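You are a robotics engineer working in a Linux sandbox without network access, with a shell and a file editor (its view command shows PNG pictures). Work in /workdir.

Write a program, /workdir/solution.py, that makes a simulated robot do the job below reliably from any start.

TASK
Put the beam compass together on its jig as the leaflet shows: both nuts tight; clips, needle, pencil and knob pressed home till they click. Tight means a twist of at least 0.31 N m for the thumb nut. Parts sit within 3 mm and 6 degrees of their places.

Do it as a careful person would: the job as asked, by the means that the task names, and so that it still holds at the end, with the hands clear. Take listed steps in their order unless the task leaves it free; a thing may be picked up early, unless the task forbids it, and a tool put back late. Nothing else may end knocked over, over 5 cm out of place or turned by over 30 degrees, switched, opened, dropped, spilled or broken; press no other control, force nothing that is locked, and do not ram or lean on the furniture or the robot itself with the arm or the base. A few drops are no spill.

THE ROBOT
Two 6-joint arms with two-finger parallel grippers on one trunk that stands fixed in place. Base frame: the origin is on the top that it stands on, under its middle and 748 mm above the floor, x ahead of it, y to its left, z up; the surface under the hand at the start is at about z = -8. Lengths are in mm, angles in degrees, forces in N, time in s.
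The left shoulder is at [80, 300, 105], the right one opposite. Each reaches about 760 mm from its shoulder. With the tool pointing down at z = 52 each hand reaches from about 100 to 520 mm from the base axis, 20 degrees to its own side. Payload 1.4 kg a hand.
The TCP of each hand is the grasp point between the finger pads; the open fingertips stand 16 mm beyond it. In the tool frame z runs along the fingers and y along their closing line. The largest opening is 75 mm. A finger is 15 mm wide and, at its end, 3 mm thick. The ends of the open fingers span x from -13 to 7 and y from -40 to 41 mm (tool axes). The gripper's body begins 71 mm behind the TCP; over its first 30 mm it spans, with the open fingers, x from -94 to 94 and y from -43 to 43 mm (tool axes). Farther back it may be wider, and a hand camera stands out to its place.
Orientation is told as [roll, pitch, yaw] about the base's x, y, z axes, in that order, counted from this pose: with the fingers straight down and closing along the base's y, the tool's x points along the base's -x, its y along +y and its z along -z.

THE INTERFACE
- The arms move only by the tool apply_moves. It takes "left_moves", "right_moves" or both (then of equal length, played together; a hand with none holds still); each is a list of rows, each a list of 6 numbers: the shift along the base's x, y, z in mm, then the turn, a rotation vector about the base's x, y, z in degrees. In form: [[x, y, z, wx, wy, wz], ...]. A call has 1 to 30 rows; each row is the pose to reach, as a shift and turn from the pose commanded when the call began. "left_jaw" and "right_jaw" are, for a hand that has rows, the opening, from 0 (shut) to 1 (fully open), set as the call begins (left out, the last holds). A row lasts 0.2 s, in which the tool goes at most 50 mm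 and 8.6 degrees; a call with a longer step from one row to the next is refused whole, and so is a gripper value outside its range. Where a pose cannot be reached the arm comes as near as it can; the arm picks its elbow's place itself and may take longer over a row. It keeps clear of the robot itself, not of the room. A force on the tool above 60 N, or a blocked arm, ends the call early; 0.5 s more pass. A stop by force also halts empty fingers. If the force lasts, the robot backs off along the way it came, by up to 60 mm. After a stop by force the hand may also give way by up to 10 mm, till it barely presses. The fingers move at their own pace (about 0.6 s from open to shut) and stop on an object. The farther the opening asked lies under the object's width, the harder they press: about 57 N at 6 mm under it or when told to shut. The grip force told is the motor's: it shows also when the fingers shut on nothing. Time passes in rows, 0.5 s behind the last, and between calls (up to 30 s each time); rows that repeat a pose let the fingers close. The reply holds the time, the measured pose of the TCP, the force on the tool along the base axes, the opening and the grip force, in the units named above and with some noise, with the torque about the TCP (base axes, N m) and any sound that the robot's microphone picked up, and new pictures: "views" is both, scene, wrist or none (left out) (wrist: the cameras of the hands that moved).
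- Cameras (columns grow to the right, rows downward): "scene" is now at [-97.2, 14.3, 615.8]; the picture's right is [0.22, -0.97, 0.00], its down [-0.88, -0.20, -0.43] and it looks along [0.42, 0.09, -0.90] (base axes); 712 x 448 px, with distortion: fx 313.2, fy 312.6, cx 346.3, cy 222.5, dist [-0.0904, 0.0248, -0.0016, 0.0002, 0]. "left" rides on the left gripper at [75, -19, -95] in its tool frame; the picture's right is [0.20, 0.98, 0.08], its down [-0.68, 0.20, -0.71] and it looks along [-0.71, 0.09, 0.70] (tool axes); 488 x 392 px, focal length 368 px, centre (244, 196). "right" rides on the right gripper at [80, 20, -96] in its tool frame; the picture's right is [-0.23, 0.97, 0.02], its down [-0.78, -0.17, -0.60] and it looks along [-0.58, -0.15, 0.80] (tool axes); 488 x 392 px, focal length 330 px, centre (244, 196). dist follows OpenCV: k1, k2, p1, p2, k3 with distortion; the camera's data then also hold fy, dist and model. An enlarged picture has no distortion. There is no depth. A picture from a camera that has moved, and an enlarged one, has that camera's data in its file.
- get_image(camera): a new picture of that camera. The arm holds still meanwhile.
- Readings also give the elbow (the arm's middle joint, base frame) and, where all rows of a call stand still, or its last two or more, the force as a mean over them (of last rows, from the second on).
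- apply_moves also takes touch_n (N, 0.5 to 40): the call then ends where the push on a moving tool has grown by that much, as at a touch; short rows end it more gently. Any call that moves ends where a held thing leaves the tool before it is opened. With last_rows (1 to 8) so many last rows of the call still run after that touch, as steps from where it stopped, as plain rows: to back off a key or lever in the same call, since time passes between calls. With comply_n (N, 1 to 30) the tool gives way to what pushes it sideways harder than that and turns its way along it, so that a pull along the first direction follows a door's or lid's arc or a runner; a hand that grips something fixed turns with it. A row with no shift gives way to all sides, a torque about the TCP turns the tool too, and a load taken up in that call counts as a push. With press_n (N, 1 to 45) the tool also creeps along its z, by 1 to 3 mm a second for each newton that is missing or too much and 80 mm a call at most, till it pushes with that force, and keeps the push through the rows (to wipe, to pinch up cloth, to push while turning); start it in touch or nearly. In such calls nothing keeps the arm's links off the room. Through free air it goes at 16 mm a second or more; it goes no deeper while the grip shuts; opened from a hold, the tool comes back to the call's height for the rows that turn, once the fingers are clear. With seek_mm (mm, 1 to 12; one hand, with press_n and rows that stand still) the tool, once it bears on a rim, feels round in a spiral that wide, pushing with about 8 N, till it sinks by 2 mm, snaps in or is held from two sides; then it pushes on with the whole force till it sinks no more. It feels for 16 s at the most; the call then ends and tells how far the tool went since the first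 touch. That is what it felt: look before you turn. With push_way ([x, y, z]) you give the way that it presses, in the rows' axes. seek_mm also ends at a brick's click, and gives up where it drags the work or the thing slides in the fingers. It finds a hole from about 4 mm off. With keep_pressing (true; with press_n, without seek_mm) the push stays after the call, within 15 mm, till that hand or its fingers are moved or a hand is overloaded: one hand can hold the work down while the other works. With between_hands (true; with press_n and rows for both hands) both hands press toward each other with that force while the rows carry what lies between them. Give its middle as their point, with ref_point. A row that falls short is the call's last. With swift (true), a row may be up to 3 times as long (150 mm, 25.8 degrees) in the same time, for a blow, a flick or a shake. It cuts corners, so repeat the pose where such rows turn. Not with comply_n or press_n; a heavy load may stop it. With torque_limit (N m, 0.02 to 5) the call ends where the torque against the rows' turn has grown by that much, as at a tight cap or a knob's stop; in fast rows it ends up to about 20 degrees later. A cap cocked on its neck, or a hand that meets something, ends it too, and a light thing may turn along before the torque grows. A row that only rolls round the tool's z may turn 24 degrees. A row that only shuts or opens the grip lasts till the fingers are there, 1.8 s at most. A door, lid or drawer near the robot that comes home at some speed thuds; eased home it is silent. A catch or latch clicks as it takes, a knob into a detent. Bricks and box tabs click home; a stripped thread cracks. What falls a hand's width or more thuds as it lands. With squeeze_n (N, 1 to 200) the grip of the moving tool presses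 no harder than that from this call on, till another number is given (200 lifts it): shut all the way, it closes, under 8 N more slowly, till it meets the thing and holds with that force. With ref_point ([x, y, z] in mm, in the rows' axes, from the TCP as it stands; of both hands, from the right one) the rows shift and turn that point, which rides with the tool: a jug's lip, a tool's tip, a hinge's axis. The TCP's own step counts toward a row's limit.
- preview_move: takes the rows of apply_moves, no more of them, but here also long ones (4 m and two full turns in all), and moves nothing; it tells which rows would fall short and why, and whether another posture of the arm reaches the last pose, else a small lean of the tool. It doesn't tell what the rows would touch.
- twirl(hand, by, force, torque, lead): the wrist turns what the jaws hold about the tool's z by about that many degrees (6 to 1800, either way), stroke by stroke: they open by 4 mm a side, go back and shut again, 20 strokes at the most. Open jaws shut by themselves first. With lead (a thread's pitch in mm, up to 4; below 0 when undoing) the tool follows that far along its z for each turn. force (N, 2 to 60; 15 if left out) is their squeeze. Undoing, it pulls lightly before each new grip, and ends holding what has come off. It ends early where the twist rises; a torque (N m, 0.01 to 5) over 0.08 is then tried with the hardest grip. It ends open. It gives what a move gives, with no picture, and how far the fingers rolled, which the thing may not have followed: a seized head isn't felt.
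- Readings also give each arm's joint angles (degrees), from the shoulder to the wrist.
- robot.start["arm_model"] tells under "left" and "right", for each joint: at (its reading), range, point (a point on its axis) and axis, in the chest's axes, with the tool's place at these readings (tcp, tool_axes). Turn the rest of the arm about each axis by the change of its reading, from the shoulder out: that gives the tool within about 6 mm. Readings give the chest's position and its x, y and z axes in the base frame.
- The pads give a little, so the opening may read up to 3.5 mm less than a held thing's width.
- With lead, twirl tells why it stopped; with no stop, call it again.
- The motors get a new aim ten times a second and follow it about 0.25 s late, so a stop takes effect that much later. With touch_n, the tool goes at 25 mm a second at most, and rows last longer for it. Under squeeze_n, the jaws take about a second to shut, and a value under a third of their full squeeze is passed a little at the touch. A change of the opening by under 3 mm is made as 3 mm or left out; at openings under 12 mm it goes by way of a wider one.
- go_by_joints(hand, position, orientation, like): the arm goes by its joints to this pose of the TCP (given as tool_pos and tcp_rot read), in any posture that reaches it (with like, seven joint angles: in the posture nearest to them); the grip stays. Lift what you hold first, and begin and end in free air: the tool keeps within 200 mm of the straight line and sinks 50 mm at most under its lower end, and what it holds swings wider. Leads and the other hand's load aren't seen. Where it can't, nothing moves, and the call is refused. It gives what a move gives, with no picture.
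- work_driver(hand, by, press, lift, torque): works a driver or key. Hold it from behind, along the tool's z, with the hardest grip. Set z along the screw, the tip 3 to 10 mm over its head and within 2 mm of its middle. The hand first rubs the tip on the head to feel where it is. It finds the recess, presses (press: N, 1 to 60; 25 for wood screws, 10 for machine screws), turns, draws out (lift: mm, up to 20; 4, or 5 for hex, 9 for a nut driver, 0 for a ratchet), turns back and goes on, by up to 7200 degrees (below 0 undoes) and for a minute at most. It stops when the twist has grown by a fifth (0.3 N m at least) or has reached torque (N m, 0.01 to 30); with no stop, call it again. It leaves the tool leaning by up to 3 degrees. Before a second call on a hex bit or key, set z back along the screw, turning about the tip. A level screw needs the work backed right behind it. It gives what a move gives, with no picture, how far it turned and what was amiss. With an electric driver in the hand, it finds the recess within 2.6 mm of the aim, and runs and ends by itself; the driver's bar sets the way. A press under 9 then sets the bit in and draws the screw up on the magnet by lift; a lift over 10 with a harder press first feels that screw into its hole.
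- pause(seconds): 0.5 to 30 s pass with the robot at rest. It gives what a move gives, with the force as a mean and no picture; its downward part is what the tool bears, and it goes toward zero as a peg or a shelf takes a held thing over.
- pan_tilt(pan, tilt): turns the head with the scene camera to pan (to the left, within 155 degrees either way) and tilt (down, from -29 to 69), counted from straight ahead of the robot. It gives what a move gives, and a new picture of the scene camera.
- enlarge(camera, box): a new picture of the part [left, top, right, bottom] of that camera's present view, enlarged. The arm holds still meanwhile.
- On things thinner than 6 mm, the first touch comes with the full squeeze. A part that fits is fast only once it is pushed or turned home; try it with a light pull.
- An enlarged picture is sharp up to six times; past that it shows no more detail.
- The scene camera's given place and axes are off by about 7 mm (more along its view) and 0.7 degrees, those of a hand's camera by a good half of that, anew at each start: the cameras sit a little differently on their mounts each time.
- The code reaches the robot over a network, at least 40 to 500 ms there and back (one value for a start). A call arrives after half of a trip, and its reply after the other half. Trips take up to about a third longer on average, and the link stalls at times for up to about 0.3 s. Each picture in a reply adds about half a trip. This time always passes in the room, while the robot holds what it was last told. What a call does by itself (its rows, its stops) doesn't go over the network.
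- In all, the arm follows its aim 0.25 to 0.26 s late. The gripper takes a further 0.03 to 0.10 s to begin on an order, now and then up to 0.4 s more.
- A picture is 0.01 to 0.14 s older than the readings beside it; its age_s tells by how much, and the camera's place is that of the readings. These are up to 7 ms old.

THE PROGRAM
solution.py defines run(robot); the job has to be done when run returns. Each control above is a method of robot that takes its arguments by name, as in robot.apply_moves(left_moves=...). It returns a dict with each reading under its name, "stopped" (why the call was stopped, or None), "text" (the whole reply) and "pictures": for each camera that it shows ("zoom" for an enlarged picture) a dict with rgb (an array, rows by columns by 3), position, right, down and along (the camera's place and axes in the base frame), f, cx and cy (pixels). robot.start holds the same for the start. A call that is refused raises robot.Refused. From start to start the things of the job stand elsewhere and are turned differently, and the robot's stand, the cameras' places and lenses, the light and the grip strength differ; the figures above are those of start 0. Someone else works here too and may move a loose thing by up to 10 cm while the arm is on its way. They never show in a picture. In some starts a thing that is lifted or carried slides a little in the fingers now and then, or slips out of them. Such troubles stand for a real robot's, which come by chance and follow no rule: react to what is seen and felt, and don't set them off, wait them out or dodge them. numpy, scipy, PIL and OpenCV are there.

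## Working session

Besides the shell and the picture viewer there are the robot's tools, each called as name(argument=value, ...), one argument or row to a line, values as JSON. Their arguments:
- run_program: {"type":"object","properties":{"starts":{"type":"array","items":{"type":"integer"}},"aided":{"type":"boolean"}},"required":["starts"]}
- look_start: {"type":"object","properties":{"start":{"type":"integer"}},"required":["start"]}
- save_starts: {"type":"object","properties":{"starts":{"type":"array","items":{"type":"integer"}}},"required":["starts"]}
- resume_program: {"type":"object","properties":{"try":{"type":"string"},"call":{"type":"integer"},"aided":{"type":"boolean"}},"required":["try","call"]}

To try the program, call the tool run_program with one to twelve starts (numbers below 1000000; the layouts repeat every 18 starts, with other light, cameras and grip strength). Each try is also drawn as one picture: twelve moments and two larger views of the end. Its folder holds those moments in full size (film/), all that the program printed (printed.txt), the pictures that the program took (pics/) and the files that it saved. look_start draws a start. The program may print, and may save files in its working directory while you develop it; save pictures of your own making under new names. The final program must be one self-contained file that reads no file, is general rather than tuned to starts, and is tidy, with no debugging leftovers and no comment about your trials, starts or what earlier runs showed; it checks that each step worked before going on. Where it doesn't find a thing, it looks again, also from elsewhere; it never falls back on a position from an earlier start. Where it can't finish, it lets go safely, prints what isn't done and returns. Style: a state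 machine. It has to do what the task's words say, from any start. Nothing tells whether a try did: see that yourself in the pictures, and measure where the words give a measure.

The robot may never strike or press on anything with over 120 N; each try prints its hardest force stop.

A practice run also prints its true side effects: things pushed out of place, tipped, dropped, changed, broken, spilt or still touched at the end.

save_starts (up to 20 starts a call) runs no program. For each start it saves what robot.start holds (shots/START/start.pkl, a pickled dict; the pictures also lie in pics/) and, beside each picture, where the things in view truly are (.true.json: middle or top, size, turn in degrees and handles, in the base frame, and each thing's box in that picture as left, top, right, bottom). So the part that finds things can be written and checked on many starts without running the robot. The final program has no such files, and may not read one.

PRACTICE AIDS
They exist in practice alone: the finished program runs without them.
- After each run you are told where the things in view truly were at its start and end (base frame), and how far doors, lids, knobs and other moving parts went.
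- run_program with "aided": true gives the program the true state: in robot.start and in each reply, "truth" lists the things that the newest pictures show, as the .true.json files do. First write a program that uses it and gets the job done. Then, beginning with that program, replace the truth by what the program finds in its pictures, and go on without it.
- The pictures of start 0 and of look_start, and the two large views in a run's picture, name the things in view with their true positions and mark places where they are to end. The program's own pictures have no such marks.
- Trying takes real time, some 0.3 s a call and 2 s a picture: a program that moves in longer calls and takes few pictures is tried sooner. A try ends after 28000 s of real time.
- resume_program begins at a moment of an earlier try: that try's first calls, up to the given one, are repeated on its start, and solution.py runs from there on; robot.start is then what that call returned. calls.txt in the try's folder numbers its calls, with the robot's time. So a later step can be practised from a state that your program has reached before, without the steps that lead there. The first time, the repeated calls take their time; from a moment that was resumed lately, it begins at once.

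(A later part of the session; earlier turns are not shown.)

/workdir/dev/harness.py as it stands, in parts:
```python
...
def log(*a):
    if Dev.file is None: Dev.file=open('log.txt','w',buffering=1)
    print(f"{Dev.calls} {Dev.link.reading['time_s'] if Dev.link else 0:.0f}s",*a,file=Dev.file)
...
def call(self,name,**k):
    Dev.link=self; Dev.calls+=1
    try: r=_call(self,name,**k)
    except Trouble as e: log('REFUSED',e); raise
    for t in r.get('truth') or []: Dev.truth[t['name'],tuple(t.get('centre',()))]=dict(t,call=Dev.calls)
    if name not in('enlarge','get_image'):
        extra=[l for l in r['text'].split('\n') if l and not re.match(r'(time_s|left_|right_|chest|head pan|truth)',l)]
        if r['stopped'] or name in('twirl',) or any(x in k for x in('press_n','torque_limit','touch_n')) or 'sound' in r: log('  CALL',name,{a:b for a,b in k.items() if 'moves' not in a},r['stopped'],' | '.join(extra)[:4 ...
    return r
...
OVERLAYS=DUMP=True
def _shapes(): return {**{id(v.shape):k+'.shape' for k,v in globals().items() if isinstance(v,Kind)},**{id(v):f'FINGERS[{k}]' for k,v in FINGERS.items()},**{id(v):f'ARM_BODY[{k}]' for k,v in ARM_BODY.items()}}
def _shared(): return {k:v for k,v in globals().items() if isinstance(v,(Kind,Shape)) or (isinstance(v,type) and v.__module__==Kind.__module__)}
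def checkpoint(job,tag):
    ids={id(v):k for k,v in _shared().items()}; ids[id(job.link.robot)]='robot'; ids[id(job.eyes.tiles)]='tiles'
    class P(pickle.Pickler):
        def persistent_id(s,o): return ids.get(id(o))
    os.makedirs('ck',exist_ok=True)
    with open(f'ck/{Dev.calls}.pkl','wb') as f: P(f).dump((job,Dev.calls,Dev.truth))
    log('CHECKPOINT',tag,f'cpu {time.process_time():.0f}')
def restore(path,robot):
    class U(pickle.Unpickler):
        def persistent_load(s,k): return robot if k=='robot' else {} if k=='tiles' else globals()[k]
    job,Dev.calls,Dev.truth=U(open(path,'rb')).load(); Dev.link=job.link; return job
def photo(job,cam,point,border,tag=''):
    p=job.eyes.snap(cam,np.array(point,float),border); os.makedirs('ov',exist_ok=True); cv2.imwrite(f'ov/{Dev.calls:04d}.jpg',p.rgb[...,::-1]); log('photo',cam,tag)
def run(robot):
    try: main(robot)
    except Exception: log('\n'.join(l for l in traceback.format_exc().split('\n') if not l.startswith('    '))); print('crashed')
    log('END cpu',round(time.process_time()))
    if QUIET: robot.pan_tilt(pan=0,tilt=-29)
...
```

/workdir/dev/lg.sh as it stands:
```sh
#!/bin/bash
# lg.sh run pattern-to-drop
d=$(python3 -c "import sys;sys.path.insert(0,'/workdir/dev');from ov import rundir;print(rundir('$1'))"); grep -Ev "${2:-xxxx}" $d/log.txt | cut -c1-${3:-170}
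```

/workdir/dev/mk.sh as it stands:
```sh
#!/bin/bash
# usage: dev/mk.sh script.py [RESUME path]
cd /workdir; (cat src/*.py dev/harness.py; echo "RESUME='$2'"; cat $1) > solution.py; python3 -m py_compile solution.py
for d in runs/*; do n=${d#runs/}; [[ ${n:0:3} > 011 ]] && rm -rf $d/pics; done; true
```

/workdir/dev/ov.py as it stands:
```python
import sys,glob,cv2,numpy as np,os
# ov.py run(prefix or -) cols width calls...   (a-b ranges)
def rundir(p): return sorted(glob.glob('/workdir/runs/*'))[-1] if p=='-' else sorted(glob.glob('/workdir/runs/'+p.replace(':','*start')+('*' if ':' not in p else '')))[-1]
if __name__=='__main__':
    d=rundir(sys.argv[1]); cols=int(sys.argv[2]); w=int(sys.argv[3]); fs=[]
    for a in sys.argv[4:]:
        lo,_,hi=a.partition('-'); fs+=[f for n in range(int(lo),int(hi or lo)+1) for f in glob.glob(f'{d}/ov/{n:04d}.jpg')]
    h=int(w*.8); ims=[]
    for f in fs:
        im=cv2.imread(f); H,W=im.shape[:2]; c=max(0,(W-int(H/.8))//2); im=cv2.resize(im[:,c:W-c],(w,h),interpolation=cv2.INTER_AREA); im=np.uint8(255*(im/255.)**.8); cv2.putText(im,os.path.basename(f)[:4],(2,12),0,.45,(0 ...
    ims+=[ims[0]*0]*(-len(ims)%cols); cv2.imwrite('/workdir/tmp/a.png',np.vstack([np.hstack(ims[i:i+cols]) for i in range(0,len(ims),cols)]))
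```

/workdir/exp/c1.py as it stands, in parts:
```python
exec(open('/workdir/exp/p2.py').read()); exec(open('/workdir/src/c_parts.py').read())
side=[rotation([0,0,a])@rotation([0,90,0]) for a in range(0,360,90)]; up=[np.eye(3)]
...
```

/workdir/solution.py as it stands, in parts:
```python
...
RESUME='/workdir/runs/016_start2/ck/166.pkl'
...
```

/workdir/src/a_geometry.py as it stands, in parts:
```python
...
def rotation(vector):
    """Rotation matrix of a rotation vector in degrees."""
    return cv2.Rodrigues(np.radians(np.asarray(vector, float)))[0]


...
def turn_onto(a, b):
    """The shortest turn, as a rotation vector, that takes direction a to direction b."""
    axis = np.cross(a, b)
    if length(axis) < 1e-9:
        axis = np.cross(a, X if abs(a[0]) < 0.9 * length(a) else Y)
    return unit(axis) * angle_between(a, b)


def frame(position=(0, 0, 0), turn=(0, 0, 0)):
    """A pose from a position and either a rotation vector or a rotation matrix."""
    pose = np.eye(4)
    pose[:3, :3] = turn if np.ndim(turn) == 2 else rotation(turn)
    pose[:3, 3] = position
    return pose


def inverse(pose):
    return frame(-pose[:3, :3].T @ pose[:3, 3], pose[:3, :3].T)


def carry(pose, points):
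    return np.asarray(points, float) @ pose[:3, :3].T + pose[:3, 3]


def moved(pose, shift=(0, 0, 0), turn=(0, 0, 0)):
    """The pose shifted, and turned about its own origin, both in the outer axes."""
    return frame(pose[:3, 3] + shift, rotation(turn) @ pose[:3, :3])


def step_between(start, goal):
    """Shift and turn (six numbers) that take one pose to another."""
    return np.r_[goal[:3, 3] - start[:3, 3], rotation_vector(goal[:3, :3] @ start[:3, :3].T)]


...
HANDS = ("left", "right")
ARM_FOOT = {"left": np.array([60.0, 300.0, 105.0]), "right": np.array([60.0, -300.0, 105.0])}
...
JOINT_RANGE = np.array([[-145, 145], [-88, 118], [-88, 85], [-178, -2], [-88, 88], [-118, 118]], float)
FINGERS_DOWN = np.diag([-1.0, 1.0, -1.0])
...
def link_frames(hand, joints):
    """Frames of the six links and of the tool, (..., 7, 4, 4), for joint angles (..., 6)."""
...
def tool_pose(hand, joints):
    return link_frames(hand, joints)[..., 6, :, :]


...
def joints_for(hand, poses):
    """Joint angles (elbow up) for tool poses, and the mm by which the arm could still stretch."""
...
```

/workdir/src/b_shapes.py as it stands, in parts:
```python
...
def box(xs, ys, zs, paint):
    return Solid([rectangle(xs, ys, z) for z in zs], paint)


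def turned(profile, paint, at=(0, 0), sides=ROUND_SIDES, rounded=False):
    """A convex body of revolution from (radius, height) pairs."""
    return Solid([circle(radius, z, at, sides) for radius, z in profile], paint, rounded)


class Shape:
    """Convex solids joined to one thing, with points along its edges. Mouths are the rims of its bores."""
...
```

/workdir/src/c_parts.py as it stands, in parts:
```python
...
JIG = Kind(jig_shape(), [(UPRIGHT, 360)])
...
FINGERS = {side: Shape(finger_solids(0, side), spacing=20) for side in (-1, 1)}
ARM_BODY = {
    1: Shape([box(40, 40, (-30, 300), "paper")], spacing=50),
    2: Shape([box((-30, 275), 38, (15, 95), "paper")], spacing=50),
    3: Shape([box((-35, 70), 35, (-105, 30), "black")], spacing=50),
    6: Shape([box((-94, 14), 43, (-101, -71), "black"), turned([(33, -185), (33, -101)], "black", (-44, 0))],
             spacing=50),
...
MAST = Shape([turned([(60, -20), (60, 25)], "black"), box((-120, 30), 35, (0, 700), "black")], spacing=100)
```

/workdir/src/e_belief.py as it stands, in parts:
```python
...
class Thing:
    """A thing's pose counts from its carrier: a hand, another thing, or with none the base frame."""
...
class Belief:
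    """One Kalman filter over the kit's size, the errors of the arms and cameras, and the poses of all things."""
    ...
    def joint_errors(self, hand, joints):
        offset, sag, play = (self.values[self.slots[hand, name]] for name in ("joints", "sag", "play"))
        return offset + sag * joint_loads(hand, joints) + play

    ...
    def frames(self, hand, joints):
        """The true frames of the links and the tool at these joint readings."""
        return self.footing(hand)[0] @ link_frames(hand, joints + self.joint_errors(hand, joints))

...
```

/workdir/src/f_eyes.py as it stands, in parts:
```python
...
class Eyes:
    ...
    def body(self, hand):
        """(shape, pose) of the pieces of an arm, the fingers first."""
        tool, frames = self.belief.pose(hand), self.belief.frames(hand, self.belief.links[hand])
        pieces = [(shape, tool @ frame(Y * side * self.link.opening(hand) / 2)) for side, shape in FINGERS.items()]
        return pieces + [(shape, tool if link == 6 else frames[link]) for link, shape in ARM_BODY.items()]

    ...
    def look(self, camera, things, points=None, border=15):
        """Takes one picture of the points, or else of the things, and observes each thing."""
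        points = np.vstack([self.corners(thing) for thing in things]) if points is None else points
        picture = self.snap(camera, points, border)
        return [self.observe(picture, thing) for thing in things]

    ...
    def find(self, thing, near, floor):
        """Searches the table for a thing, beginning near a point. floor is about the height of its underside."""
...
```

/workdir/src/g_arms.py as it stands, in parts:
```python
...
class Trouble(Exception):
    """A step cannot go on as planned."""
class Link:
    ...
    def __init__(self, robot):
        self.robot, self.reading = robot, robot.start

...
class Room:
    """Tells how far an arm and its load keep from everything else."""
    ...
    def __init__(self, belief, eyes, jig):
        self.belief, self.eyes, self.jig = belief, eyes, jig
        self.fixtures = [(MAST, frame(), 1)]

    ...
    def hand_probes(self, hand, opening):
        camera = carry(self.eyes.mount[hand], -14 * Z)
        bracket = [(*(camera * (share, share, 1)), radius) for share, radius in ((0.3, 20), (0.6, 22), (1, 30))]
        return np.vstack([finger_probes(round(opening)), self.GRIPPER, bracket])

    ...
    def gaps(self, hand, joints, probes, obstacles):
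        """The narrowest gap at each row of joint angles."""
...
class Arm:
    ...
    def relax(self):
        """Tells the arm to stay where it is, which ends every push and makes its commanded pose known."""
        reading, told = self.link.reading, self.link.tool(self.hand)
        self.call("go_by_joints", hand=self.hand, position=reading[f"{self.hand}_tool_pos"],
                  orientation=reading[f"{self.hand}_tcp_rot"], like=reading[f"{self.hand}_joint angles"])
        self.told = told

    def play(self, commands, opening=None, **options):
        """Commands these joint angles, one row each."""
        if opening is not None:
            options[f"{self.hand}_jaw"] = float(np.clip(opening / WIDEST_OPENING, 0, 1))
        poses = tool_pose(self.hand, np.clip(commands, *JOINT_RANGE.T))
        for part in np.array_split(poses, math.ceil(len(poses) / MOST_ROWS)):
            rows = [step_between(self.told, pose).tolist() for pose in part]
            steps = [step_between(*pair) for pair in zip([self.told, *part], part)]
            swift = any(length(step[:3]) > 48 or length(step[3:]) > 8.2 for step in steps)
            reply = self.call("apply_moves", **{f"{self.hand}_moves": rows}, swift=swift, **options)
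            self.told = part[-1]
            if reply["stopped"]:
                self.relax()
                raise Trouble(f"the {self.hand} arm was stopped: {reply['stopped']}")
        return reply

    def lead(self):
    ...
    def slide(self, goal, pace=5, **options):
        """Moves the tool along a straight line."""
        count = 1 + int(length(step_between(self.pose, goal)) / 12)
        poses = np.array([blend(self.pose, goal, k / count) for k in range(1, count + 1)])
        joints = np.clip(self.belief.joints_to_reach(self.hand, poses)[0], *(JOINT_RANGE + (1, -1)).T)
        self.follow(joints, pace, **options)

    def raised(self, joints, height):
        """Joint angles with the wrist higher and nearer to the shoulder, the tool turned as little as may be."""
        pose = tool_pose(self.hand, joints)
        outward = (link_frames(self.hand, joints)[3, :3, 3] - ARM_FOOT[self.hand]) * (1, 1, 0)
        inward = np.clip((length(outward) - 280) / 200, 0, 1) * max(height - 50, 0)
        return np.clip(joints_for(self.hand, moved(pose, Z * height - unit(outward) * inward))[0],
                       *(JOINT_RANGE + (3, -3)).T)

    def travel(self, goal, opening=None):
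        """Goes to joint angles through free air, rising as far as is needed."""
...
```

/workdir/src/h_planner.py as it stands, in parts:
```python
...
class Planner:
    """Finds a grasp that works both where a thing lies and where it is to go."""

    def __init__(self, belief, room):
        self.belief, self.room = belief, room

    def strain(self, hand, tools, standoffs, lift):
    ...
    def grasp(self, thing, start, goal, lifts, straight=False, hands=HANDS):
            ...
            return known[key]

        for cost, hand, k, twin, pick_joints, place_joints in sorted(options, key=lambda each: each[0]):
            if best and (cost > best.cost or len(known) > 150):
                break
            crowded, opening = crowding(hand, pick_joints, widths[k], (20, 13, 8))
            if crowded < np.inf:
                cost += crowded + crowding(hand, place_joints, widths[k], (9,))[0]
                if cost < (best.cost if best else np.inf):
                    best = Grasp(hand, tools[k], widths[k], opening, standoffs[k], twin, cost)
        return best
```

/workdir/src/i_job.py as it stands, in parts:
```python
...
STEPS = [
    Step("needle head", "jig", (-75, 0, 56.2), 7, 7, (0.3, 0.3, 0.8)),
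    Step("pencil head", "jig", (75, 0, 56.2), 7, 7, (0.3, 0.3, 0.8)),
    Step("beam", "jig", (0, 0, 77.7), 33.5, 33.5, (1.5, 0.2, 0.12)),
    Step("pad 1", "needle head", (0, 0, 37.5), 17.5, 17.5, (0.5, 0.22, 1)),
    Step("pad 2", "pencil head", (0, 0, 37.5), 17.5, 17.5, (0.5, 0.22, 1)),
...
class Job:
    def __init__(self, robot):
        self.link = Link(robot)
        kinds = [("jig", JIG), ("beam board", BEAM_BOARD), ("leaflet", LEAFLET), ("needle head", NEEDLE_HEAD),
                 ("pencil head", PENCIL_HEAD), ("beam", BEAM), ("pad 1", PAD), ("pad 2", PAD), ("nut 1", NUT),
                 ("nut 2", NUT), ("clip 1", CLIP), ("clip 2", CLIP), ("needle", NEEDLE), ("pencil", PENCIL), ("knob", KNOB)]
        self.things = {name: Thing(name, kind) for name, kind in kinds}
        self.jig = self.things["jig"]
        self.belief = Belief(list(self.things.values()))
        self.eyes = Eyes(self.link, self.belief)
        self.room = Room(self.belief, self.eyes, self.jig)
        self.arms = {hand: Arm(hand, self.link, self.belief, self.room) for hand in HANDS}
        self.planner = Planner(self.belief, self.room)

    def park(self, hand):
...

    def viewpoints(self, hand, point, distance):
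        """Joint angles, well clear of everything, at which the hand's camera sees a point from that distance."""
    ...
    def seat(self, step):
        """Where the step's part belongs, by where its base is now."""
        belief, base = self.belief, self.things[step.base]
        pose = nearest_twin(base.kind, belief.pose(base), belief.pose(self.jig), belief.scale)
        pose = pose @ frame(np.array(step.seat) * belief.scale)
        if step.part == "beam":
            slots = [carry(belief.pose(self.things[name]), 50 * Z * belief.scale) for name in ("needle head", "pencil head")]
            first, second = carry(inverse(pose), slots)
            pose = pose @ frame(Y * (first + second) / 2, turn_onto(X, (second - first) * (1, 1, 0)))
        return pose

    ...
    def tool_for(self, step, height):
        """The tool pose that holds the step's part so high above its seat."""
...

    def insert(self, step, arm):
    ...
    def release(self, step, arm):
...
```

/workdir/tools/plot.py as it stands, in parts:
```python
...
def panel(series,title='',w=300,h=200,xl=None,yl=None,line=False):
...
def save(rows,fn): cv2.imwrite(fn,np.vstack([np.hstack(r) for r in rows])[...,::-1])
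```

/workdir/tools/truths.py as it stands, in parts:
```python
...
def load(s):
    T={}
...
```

View /workdir/tmp/a.png

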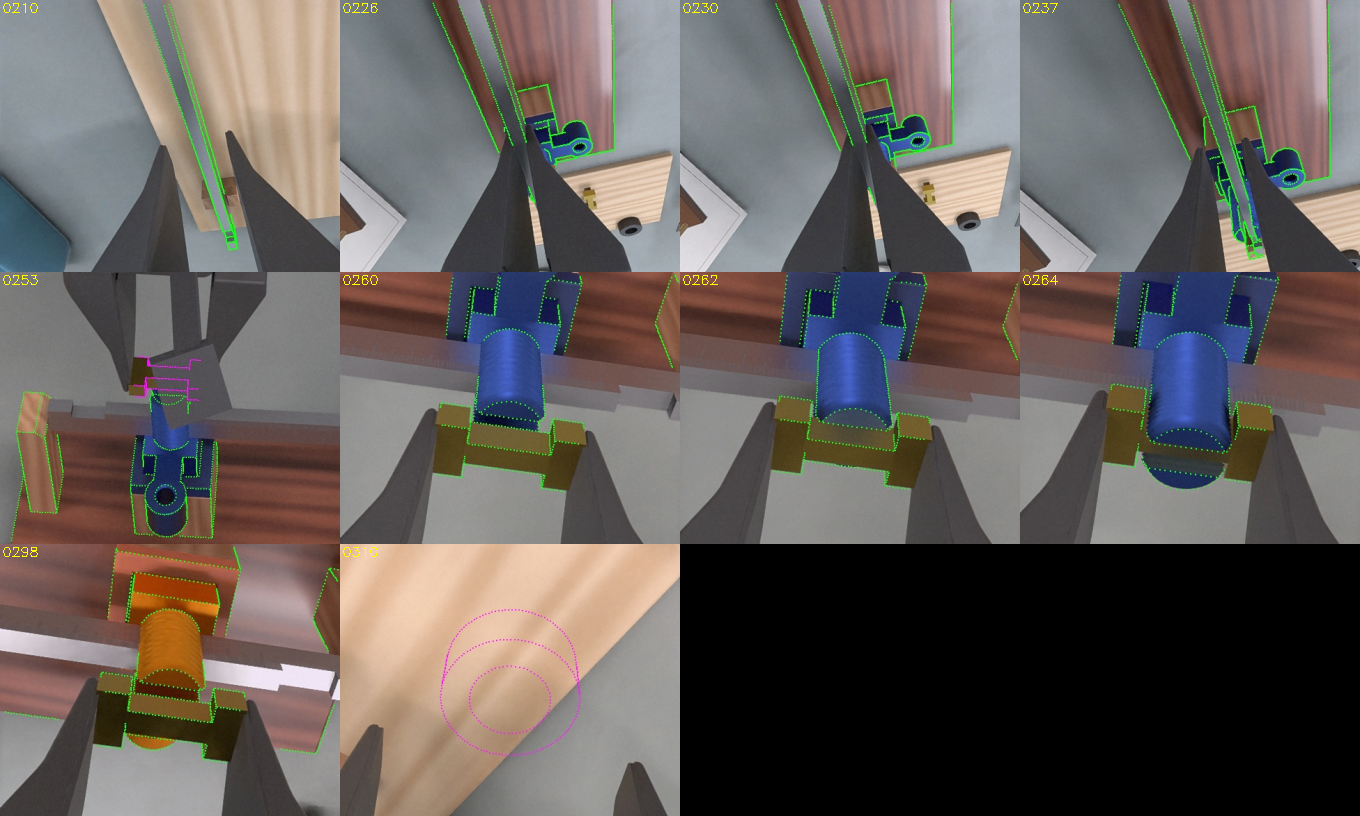

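```bash
cd /workdir && python3 - <<'E'
p='src/f_eyes.py'; s=open(p).read()
s=s.replace('''        return pieces + [(shape, tool if link == 6 else frames[link]) for link, shape in ARM_BODY.items()]''','''        pieces += [(shape, tool if link == 6 else frames[link]) for link, shape in ARM_BODY.items()]
        return pieces + [(CAMERA_BODY, tool @ self.mount[hand])]''')
open(p,'w').write(s)
p='src/c_parts.py'; s=open(p).read()
s=s.replace('ARM_BODY = {','CAMERA_BODY = Shape([box(17, 17, (-30, -1), "black")], spacing=20)\nARM_BODY = {')
open(p,'w').write(s)
p='dev/harness.py'; s=open(p).read()
s=s.replace("ARM_BODY.items()}}","ARM_BODY.items()},id(CAMERA_BODY):'CAMERA_BODY'}")
s=s.replace("def run(robot):","""def watcher(J,hand,point,dist=260):
    v=J.viewpoints(hand,point,dist); cams=J.belief.frames(hand,v)[:,6]@J.eyes.mount[hand]; other=J.arms[HANDS[hand=='left']].pose[:3,3]
    d=np.linalg.norm(J.belief.frames(hand,v)[:,6,:2,3]-other[:2],axis=1)-0.5*cams[:,2,3]; J.arms[hand].travel(v[d.argmax()],75)
def run(robot):""")
open(p,'w').write(s)
p='src/i_job.py'; s=open(p).read()
s=s.replace('''        pose = pose @ frame(np.array(step.seat) * belief.scale)
''','''        mouth = pose @ frame((step.seat + Z * step.depth) * belief.scale)
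        pose = moved(mouth, turn=turn_onto(mouth[:3, 2], belief.pose(self.jig)[:3, 2])) @ frame(-Z * step.depth * belief.scale)
''')
open(p,'w').write(s)
E
cat > dev/x4.py <<'E'
def fetch(J,step):
    for k in range(3):
        try: return J.fetch(step)
        except Trouble as e:
            log('TROUBLE',e); t=J.things[step.part]; near=J.belief.pose(t)[:3,3]; t.pose=None
            for h in HANDS: J.park(h)
            J.eyes.tiles={}; log(J.eyes.find(t,near,J.belief.pose(J.jig)[2,3]+4))
def main(robot):
    J=restore(RESUME,robot); B=J.belief; E=J.eyes; T=J.things; arm=J.arms['left']; step=STEPS[4]
    arm.slide(J.tool_for(step,2),4,free=False); J.release(step,arm)
    step=STEPS[5]; arm=fetch(J,step); h=arm.hand; o=HANDS[h=='left']
    P=carry(J.seat(step),Z*8); watcher(J,o,P,330); E.look(o,[J.jig],border=20)
    J.insert(step,arm); checkpoint(J,'nut on stud'); photo(J,o,P,40)
    for k in range(8):
        r=arm.call('twirl',hand=h,by=360,lead=1.5,force=15,torque=0.45); log(r['text'][:500].replace('\n',' | ') if k==0 else '',carry(inverse(J.seat(step)),arm.pose[:3,3]),arm.joints,arm.opening); photo(J,o,P,40)
E
dev/mk.sh dev/x4.py /workdir/runs/018_start2/ck/300.pkl
```

```text
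(no output)
```

resume_program(
  try="018_start2",
  call=300,
)

```text
start 2: the program ran to its end; ended at 518 s after 44 calls; force stops 0; side effects: none; picture: runs/019_start2/film.png
truly, at the start (base frame, mm): needle head middle [406.0, 161.0, 26.0], turned 63.0 degrees; pencil head middle [336.0, 346.0, 35.0], turned -176.0 degrees; compass beam middle [323.0, -289.0, 24.0], turned 4.0 degrees; pressure pad middle [241.0, 317.0, 19.0], turned -87.0 degrees; pressure pad middle [245.0, 242.0, 19.0], turned -87.0 degrees; thumb nut middle [188.0, 335.0, 14.0], turned 152.0 degrees; end clip middle [394.0, -75.0, 6.0], turned 95.0 degrees; thumb nut middle [290.0, 226.0, 14.0], turned -145.0 degrees; end clip middle [366.0, -201.0, 15.0], turned 179.0 degrees; compass needle middle [200.0, -203.0, 65.0], turned -86.0 degrees; holder pencil middle [204.0, -253.0, 70.0], turned -86.0 degrees; wooden knob middle [172.0, -155.0, 10.0], turned 160.0 degrees; beam board middle [320.0, -242.0, 31.0], turned -86.0 degrees; head board middle [249.0, 280.0, 7.0], turned -87.0 degrees; white t-shirt middle [356.0, -543.0, 37.0], its own corners (two of the hem, then the upper outer ends) [[353.0, -481.0, 4.0], [360.0, -544.0, 4.0], [264.0, -586.0, 4.0], [432.0, -491.0, 4.0]], the middle of its top edge [356.0, -634.0, 6.0], 19% lying open; flag middle [342.0, 549.0, 17.0], its own corners [[316.0, 472.0, 4.0], [282.0, 567.0, 0.0], [284.0, 633.0, 0.0], [439.0, 520.0, 1.0]], 36% lying open
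truly, at the end (base frame, mm): needle head middle [279.0, 86.0, 82.0], turned -87.0 degrees; compass beam middle [297.0, 12.0, 84.0], turned 93.0 degrees; thumb nut middle [178.0, 238.0, 14.0], turned 150.0 degrees; end clip middle [394.0, -75.0, 6.0], turned 95.0 degrees; thumb nut middle [290.0, 226.0, 14.0], turned -145.0 degrees; end clip middle [366.0, -201.0, 15.0], turned 175.0 degrees; wooden knob middle [172.0, -155.0, 10.0], turned 160.0 degrees; head board middle [249.0, 280.0, 7.0], turned -87.0 degrees; compass jig middle [281.0, 11.0, 43.0], turned -87.0 degrees; beam board middle [320.0, -242.0, 31.0], turned -86.0 degrees; laundry tray middle [350.0, -542.0, 25.0], turned -88.0 degrees; compass leaflet middle [586.0, 35.0, 132.0], turned -85.0 degrees
crashed
```

```bash
cd /workdir && dev/lg.sh - 'nudge|miss|see.*True \[0.[789]' 520 | head -70
```

```text
304 447s PLACED pad 2 [-0.4  -0.42  0.07 -1.45 -0.62  0.12]
304 447s grasp nut 1 left [-0.5   0.87  0.    0.    0.   -1.    0.    0.   18.48] 51.68 0.3668849879957243
309 460s    see left nut 1 False [0.00 e0.01 c0.01 sh1.00 su0] [0.01 e0.01 c0.01 sh1.00 su0] d 0.0mm 0.0deg
309 460s TROUBLE the nut 1 is not where it was
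313 467s True
313 467s grasp nut 1 left [ 0.5   0.87 -0.    0.    0.   -1.    0.    0.   18.48] 51.68 0.37607688723437677
338 513s    see left nut 1 False [0.02 e0.04 c0.16 sh1.00 su1] [0.03 e0.05 c0.19 sh1.00 su2] d 0.0mm 0.0deg
338 513s TROUBLE the nut 1 is not where it was
341 514s True
341 514s grasp nut 1 left [ 0.5   0.87 -0.    0.    0.   -1.    0.    0.   18.48] 51.68 0.3749853279140932
342 514s REFUSED apply_moves was refused: row 1 steps farther than a row can; nothing moved
342 514s TROUBLE apply_moves was refused: row 1 steps farther than a row can; nothing moved
343 514s REFUSED apply_moves was refused: row 1 steps farther than a row can; nothing moved
343 514s Traceback (most recent call last):
  File "solution.py", line 1091, in call
Refused: row 1 steps farther than a row can; nothing moved

The above exception was the direct cause of the following exception:

Traceback (most recent call last):
  File "solution.py", line 1733, in fetch
  File "solution.py", line 1636, in fetch
  File "solution.py", line 1562, in take
  File "solution.py", line 1304, in travel
  File "solution.py", line 1726, in follow
  File "solution.py", line 1266, in follow
  File "solution.py", line 1231, in play
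  File "solution.py", line 1211, in call
  File "solution.py", line 1664, in call
  File "solution.py", line 1093, in call
<run_path>.Trouble: apply_moves was refused: row 1 steps farther than a row can; nothing moved

During handling of the above exception, another exception occurred:

Traceback (most recent call last):
  File "solution.py", line 1091, in call
Refused: row 1 steps farther than a row can; nothing moved

The above exception was the direct cause of the following exception:

Traceback (most recent call last):
  File "solution.py", line 1712, in run
  File "solution.py", line 1741, in main
  File "solution.py", line 1736, in fetch
  File "solution.py", line 1509, in park
  File "solution.py", line 1304, in travel
  File "solution.py", line 1726, in follow
  File "solution.py", line 1266, in follow
  File "solution.py", line 1231, in play
  File "solution.py", line 1211, in call
  File "solution.py", line 1664, in call
  File "solution.py", line 1093, in call
<run_path>.Trouble: apply_moves was refused: row 1 steps farther than a row can; nothing moved

343 514s END cpu 3
```

```bash
cd /workdir && dev/lg.sh - | grep -E "^3(1[3-9]|[23].)" | cut -c1-130; python3 dev/ov.py - 6 230 313-338
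```

```text
313 467s    see scene nut 1 True [0.76 e0.83 c0.79 sh1.00 su0] d 4.8mm 0.8deg
313 467s True
313 467s grasp nut 1 left [ 0.5   0.87 -0.    0.    0.   -1.    0.    0.   18.48] 51.68 0.37607688723437677
315 472s    see left nut 1 True [0.82 e0.85 c0.91 sh1.00 su1] d 1.1mm 0.6deg
317 474s    see left nut 1 True [0.73 e0.76 c0.91 sh1.00 su0] d 0.4mm 0.1deg
317 474s   miss [ 9.31 -0.45 41.35 -0.48  2.07  0.34] F [0.8 0.7 2. ]
319 478s    see left nut 1 True [0.72 e0.76 c0.89 sh1.00 su1] d 0.4mm 0.1deg
319 478s   miss [ 6.49 -2.88 41.28  0.6   1.36 -0.02] F [2.2 1.5 3.4]
321 481s    see left nut 1 True [0.77 e0.81 c0.90 sh1.00 su3] d 0.7mm 0.1deg
321 481s   miss [ 5.78 -0.61 39.16  0.74  0.38  0.37] F [1.6 1.2 2.1]
323 485s    see left nut 1 True [0.80 e0.82 c0.95 sh1.00 su1] d 0.4mm 0.2deg
323 485s   miss [ 5.76  1.59 37.24  0.75 -0.01  0.43] F [ 3.2 -1.   1.1]
325 488s    see left nut 1 True [0.78 e0.81 c0.92 sh1.00 su2] d 0.7mm 0.2deg
325 488s   miss [ 7.4   3.96 35.86  0.04  0.03  0.57] F [ 2.1 -4.4  2.8]
327 492s    see left nut 1 True [0.80 e0.83 c0.92 sh1.00 su1] d 0.5mm 0.2deg
327 492s   miss [ 9.41  3.19 51.98 -0.1   0.16  1.13] F [-1.8 -1.6  2.3]
329 496s    see left nut 1 True [0.78 e0.82 c0.90 sh1.00 su1] d 0.6mm 0.1deg
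329 496s   miss [ 4.39  1.79 52.39 -0.44 -1.51  1.4 ] F [ 1.9 -3.9  2. ]
331 500s    see left nut 1 True [0.73 e0.77 c0.87 sh1.00 su1] d 0.5mm 0.1deg
331 500s   miss [ 8.2   1.56 56.1  -0.31  0.66 -0.25] F [ 3.4 -0.8  2.1]
333 505s    see left nut 1 True [0.77 e0.80 c0.92 sh1.00 su2] d 0.5mm 0.1deg
333 505s   miss [ 8.1   2.09 57.48 -0.32  1.33 -0.44] F [ 3.1 -0.8  1.9]
335 510s    see left nut 1 True [0.76 e0.80 c0.87 sh1.00 su1] d 0.5mm 0.1deg
335 510s   miss [ 9.17  3.16 58.58 -0.32  2.22  0.  ] F [1.9 1.2 3.1]
338 513s    see left nut 1 False [0.02 e0.04 c0.16 sh1.00 su1] [0.03 e0.05 c0.19 sh1.00 su2] d 0.0mm 0.0deg
338 513s TROUBLE the nut 1 is not where it was
```

View /workdir/tmp/a.png

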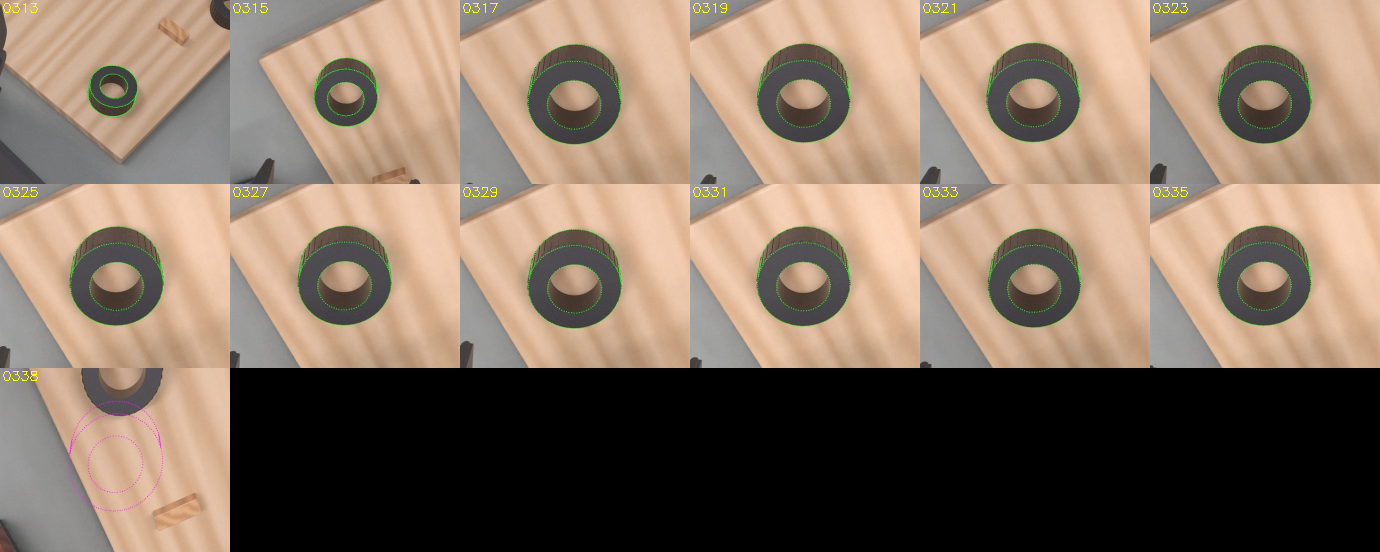

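```bash
cd /workdir && python3 - <<'E'
p='dev/harness.py'; s=open(p).read()
s=s.replace("if r['stopped'] or name in('twirl',) or","if r['stopped'] or (extra and name!='pan_tilt') or name in('twirl',) or").replace("if name not in('enlarge','get_image'):","if name not in('enlarge','get_image','preview_move'):")
open(p,'w').write(s)
E
cat > dev/x5.py <<'E'
def main(robot):
    J=restore(RESUME,robot); B=J.belief; E=J.eyes; T=J.things; rng=np.random.default_rng(0); out=[]
    for h in HANDS:
        arm=J.arms[h]; sg=1 if h=='left' else -1
        arm.travel(joints_for(h,frame((270,sg*260,190),FINGERS_DOWN))[0]); arm.relax()
        for k in range(130):
            a=rng.uniform(-80,30)*sg; p=ARM_FOOT[h]*(1,1,0)+rotation(Z*a)@X*rng.uniform(90,230)+Z*rng.uniform(10,130)
            G=frame(p,rotation(Z*(a+rng.uniform(-110,110)))@rotation(Y*rng.uniform(-15,30))@FINGERS_DOWN); q,_=joints_for(h,G)
            if np.any(q<JOINT_RANGE[:,0]+2) or np.any(q>JOINT_RANGE[:,1]-2): continue
            r=J.link.call('preview_move',**{h+'_moves':[step_between(arm.told,tool_pose(h,x)).tolist() for x in np.linspace(arm.motors,q,5)[1:]]})
            out.append((h,q,{k:v for k,v in r.items() if k not in('pictures','truth')}))
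        J.park(h)
    pickle.dump((out,E.mount),open('prev.pkl','wb'))
E
dev/mk.sh dev/x5.py /workdir/runs/016_start2/ck/141.pkl
```

```text
(no output)
```

resume_program(
  try="016_start2",
  call=141,
)

```text
start 2: the program ran to its end; ended at 273 s after 236 calls; force stops 0; side effects: none; picture: runs/020_start2/film.png
truly, at the start (base frame, mm): needle head middle [406.0, 161.0, 26.0], turned 63.0 degrees; pencil head middle [336.0, 346.0, 35.0], turned -176.0 degrees; compass beam middle [323.0, -289.0, 24.0], turned 4.0 degrees; pressure pad middle [241.0, 317.0, 19.0], turned -87.0 degrees; pressure pad middle [245.0, 242.0, 19.0], turned -87.0 degrees; thumb nut middle [188.0, 335.0, 14.0], turned 152.0 degrees; end clip middle [394.0, -75.0, 6.0], turned 95.0 degrees; thumb nut middle [290.0, 226.0, 14.0], turned -145.0 degrees; end clip middle [366.0, -201.0, 15.0], turned 179.0 degrees; compass needle middle [200.0, -203.0, 65.0], turned -86.0 degrees; holder pencil middle [204.0, -253.0, 70.0], turned -86.0 degrees; wooden knob middle [172.0, -155.0, 10.0], turned 160.0 degrees; beam board middle [320.0, -242.0, 31.0], turned -86.0 degrees; head board middle [249.0, 280.0, 7.0], turned -87.0 degrees; white t-shirt middle [356.0, -543.0, 37.0], its own corners (two of the hem, then the upper outer ends) [[353.0, -481.0, 4.0], [360.0, -544.0, 4.0], [264.0, -586.0, 4.0], [432.0, -491.0, 4.0]], the middle of its top edge [356.0, -634.0, 6.0], 19% lying open; flag middle [342.0, 549.0, 17.0], its own corners [[316.0, 472.0, 4.0], [282.0, 567.0, 0.0], [284.0, 633.0, 0.0], [439.0, 520.0, 1.0]], 36% lying open
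truly, at the end (base frame, mm): needle head middle [406.0, 161.0, 26.0], turned 63.0 degrees; laundry tray middle [350.0, -542.0, 25.0], turned -88.0 degrees; light switch rocker middle [668.0, 382.0, 502.0], turned to 7.0 degrees (shut -7.0, open 7.0)
truly, parts that move: light switch rocker turns from -7 (shut) to 7 (open) degrees: 7 at the start, 7 to 7 on the way, 7 at the end
```

```bash
cd /workdir && dev/lg.sh - xx 300 | head -8; python3 - <<'E'
import pickle,glob,re,collections
out,m=pickle.load(open(sorted(glob.glob('/workdir/runs/*'))[-1]+'/prev.pkl','rb'))
print(out[0][2].keys())
for t,n in collections.Counter(re.sub(r'[-\d.]+','#',o[2]['text']) for o in out).most_common(6): print(n,t[:500])
E
```

```text
142 205s   CALL apply_moves {'swift': True} None left joints allow a turn about the tool's z of: [80.0, -60.0]
259 236s   CALL apply_moves {'swift': False} None left joints allow a turn about the tool's z of: [120.0, -120.0]
260 240s   CALL apply_moves {'swift': True} None right joints allow a turn about the tool's z of: [50.0, -70.0]
376 271s   CALL apply_moves {'swift': True} None right joints allow a turn about the tool's z of: [120.0, -120.0]
376 271s END cpu 1
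dict_keys(['stopped', 'text', 'left hand would fall short'])
198 every row is in reach
13 right hand would fall short: row # (row #: the arm would meet the robot's body; short by # mm and # degrees; no clear posture reaches the last pose from here; it does with the tool turned by [#, #, #] degrees about the base axes)
8 right hand would fall short: row # (row #: the arm would meet the robot's body; short by # mm and # degrees; no clear posture reaches the last pose from here)
7 left hand would fall short: row # (row #: the arm would meet the robot's body; short by # mm and # degrees; no clear posture reaches the last pose from here; it does with the tool turned by [#, #, #] degrees about the base axes)
3 left hand would fall short: row # (row #: the arm would meet the robot's body; short by # mm and # degrees; no clear posture reaches the last pose from here)
```

```bash
cd /workdir && python3 - <<'E'
import pickle,glob,re,sys
sys.path.insert(0,'tools'); from plot import *
exec(open('src/a_geometry.py').read())
out,m=pickle.load(open('/workdir/runs/020_start2/prev.pkl','rb'))
print([ {k:str(v)[:30] for k,v in o[2].items()} for o in out if 'short' in o[2]['text']][0], out[0][2])
bad=np.array(['short' in o[2]['text'] for o in out]); P=[]
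for name,f in (('cam',lambda h:m[h][:3,3]),('tcp',lambda h:[0,0,0]),('plate',lambda h:[14,0,-85])):
    p=np.array([carry(tool_pose(h,q),f(h))-ARM_FOOT[h]*(1,1,0) for h,q,_ in out]); r=np.hypot(p[:,0],p[:,1])
    P.append(panel([(r[bad],p[bad,2]),(r[~bad],p[~bad,2])],name,380,300))
# camera in upper arm frame
p=np.array([carry(inverse(link_frames(h,q)[1])@tool_pose(h,q),m[h][:3,3]) for h,q,_ in out]); P[2]=panel([(p[bad,0],p[bad,1]),(p[~bad,0],p[~bad,1])],'cam in upper arm x,y',380,300)
save([P],'tmp/a.png')
E
```

```text
{'stopped': 'None', 'text': 'left hand would fall short: ro', 'left hand would fall short': 'row 4 (row 4: the arm would me'} {'stopped': None, 'text': "left hand would fall short: row 4 (row 4: the arm would meet the robot's body; short by 12.0 mm and 8.0 degrees; no clear posture reaches the last pose from here; it does with the tool turned by [12.0, 25.0, 11.0] degrees about the base axes)", 'left hand would fall short': "row 4 (row 4: the arm would meet the robot's body; short by 12.0 mm and 8.0 degrees; no clear posture reaches the last pose from here; it does with the tool turned by [12.0, 25.0, 11.0] degrees about the base axes)"}
```

View /workdir/tmp/a.png

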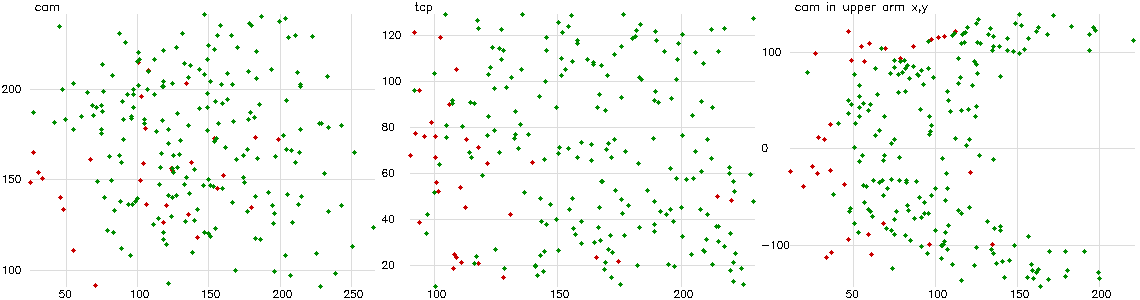

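```bash
cd /workdir && python3 - <<'E'
import pickle,glob,re,sys,types
for f in sorted(glob.glob('/workdir/src/[a-h]_*.py')): exec(open(f).read())
np.set_printoptions(precision=0,suppress=True,linewidth=190)
out,m=pickle.load(open('/workdir/runs/020_start2/prev.pkl','rb'))
jig=Thing('jig',JIG); B=Belief([jig]); R=Room(B,types.SimpleNamespace(mount=m),jig)
FOOT=Shape([turned([(42,0),(42,142)],'black')],spacing=100); G=[]
for h,q,r in out:
    pr=R.hand_probes(h,75); q0=q-B.joint_errors(h,q); R.table=lambda:frame(-Z*200)
    g=[R.gaps(h,q0,pr,[o])[0] for o in ((FOOT,frame(ARM_FOOT[h]*(1,1,0)),1),(MAST,frame(),1))]; b='short' in r['text']; G.append((b,*g))
    if b and min(g)>0: print(h,q,np.array(g),tool_pose(h,q)[:3,3],r['text'][28:110])
G=np.array(G)
for k in (1,2): print(np.sort(G[G[:,0]==0,k])[:15])
E
```

```text
left [-55. -18.  63. -34.  19. -60.] [ 14. 199.] [186. 278.  15.] row 4 (row 4: the arm would meet the robot's body; short by 12.0 mm and 8.0 degree
left [-27. -14.  61. -30.  17. -45.] [  0. 203.] [161. 338.  19.] row 4 (row 4: the arm would meet the robot's body; short by 27.0 mm and 10.0 degre
left [-43. -24.  48. -19.   1. -10.] [  5. 251.] [140. 240.  67.] row 4 (row 4: the arm would meet the robot's body; short by 25.0 mm and 7.0 degree
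left [ 13. -37.  51. -13.  -8. -94.] [  6. 255.] [168. 348.  71.] row 4 (row 4: the arm would meet the robot's body; short by 11.0 mm and 5.0 degree
right [ 93. -20.  49. -19. -10.  46.] [20. 26.] [ 115. -192.   64.]  row 4 (row 4: the arm would meet the robot's body; short by 19.0 mm and 15.0 degr
right [  1. -36.  40.  -7.   5.  49.] [ 12. 303.] [ 161. -317.  120.]  row 4 (row 4: the arm would meet the robot's body; short by 3.0 mm and 1.0 degree
right [ 26. -36.  39.  -5.  -2. -42.] [  7. 306.] [ 129. -240.  122.]  row 4 (row 4: the arm would meet the robot's body; short by 13.0 mm and 1.0 degre
right [-40. -19.  47. -12.  10. -31.] [  6. 261.] [ 152. -308.   78.]  row 4 (row 4: the arm would meet the robot's body; short by 17.0 mm and 8.0 degre
right [-29. -32.  56. -24.  -3. -84.] [ 21. 226.] [ 187. -331.   42.]  row 4 (row 4: the arm would meet the robot's body; short by 6.0 mm and 4.0 degree
right [ 40. -29.  53. -21.  -5.  53.] [  5. 238.] [ 167. -273.   54.]  row 4 (row 4: the arm would meet the robot's body; short by 17.0 mm and 9.0 degre
right [ 36. -33.  42.  -9.   0. -57.] [ 10. 289.] [ 120. -209.  105.]  row 4 (row 4: the arm would meet the robot's body; short by 7.0 mm and 1.0 degree
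[-2.  2.  4.  5.  5.  5. 13. 15. 15. 17. 18. 19. 19. 20. 20.]
[-28. -28. -24. -15.  -8.  -0.   3.   7.   7.   8.  25.  29.  34.  35.  37.]
```

```bash
cd /workdir && python3 - <<'E'
p='src/c_parts.py'; s=open(p).read()
s=s[:s.index('MAST = ')]+'''MAST = Shape([turned([(55, -20), (55, 20)], "black", (20, 0)), box((-60, 48), 28, (0, 130), "black"),
              box((-220, 5), 28, (130, 700), "black")], spacing=100)
PEDESTAL = Shape([turned([(48, -125), (48, 43)], "black"), box(38, 102, (-125, -93), "black")], spacing=100)
'''
open(p,'w').write(s)
p='src/g_arms.py'; s=open(p).read()
s=s.replace('self.fixtures = [(MAST, frame(), 1)]','self.fixtures = [(MAST, frame(), 1)] + [(PEDESTAL, frame(foot), 1) for foot in ARM_FOOT.values()]')
s=s.replace('''            if reply["stopped"]:
                self.relax()
                raise Trouble(f"the {self.hand} arm was stopped: {reply['stopped']}")
        return reply
''','''            if reply["stopped"] or "short" in reply["text"]:
                self.relax()
                raise Trouble(f"the {self.hand} arm did not get there: {reply['stopped'] or 'out of reach'}")
        return reply

    def reaches(self, goal):
        """Whether the robot itself finds these joint angles clear of its body."""
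        poses = tool_pose(self.hand, np.linspace(self.motors, self.raised(goal, 120), 4)[1:].tolist() + [goal])
        rows = [step_between(self.told, pose).tolist() for pose in poses]
        return "short" not in self.link.call("preview_move", **{f"{self.hand}_moves": rows})["text"]
''')
open(p,'w').write(s)
p='src/h_planner.py'; s=open(p).read()
s=s.replace('''    def __init__(self, belief, room):
        self.belief, self.room = belief, room
''','''    def __init__(self, belief, room, arms):
        self.belief, self.room, self.arms = belief, room, arms
''').replace('''                if cost < (best.cost if best else np.inf):
''','''                if cost < (best.cost if best else np.inf) and all(map(self.arms[hand].reaches, (pick_joints, place_joints))):
''')
open(p,'w').write(s)
p='src/i_job.py'; s=open(p).read()
s=s.replace('Planner(self.belief, self.room)','Planner(self.belief, self.room, self.arms)')
open(p,'w').write(s)
p='dev/harness.py'; s=open(p).read()
s=s.replace("head pan|truth)","head pan|truth|.*joints allow)").replace("Dev.link=job.link; return job","Dev.link=job.link; job.planner.arms=job.arms\n    if len(job.room.fixtures)<3: job.room.__init__(job.belief,job.eyes,job.jig)\n    return job")
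open(p,'w').write(s)
E
dev/mk.sh dev/x4.py /workdir/runs/018_start2/ck/300.pkl
```

```text
(no output)
```

resume_program(
  try="018_start2",
  call=300,
)

```text
start 2: the program ran to its end; ended at 617 s after 104 calls; force stops 0; side effects: the hand isn't clear of beam nut; picture: runs/021_start2/film.png
truly, at the start (base frame, mm): needle head middle [406.0, 161.0, 26.0], turned 63.0 degrees; pencil head middle [336.0, 346.0, 35.0], turned -176.0 degrees; compass beam middle [323.0, -289.0, 24.0], turned 4.0 degrees; pressure pad middle [241.0, 317.0, 19.0], turned -87.0 degrees; pressure pad middle [245.0, 242.0, 19.0], turned -87.0 degrees; thumb nut middle [188.0, 335.0, 14.0], turned 152.0 degrees; end clip middle [394.0, -75.0, 6.0], turned 95.0 degrees; thumb nut middle [290.0, 226.0, 14.0], turned -145.0 degrees; end clip middle [366.0, -201.0, 15.0], turned 179.0 degrees; compass needle middle [200.0, -203.0, 65.0], turned -86.0 degrees; holder pencil middle [204.0, -253.0, 70.0], turned -86.0 degrees; wooden knob middle [172.0, -155.0, 10.0], turned 160.0 degrees; beam board middle [320.0, -242.0, 31.0], turned -86.0 degrees; head board middle [249.0, 280.0, 7.0], turned -87.0 degrees; white t-shirt middle [356.0, -543.0, 37.0], its own corners (two of the hem, then the upper outer ends) [[353.0, -481.0, 4.0], [360.0, -544.0, 4.0], [264.0, -586.0, 4.0], [432.0, -491.0, 4.0]], the middle of its top edge [356.0, -634.0, 6.0], 19% lying open; flag middle [342.0, 549.0, 17.0], its own corners [[316.0, 472.0, 4.0], [282.0, 567.0, 0.0], [284.0, 633.0, 0.0], [439.0, 520.0, 1.0]], 36% lying open
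truly, at the end (base frame, mm): needle head middle [279.0, 86.0, 82.0], turned -87.0 degrees; pencil head middle [286.0, -63.0, 82.0], turned -87.0 degrees; compass beam middle [296.0, 12.0, 84.0], turned 93.0 degrees; pressure pad middle [292.0, 87.0, 96.0], turned -87.0 degrees; pressure pad middle [300.0, -62.0, 96.0], turned 93.0 degrees; thumb nut middle [293.0, 87.0, 113.0], turned 2.0 degrees; thumb nut middle [290.0, 226.0, 14.0], turned -145.0 degrees; end clip middle [366.0, -201.0, 15.0], turned 175.0 degrees; compass needle middle [200.0, -203.0, 65.0], turned -86.0 degrees; holder pencil middle [204.0, -253.0, 70.0], turned -86.0 degrees; wooden knob middle [172.0, -155.0, 10.0], turned 160.0 degrees; compass jig middle [281.0, 11.0, 43.0], turned -87.0 degrees; head board middle [249.0, 280.0, 7.0], turned -87.0 degrees; beam board middle [320.0, -242.0, 31.0], turned -86.0 degrees; compass leaflet middle [586.0, 35.0, 132.0], turned -85.0 degrees
truly, parts that move: light switch rocker turns from -7 (shut) to 7 (open) degrees: 7 at the start, 7 to 7 on the way, 7 at the end
```

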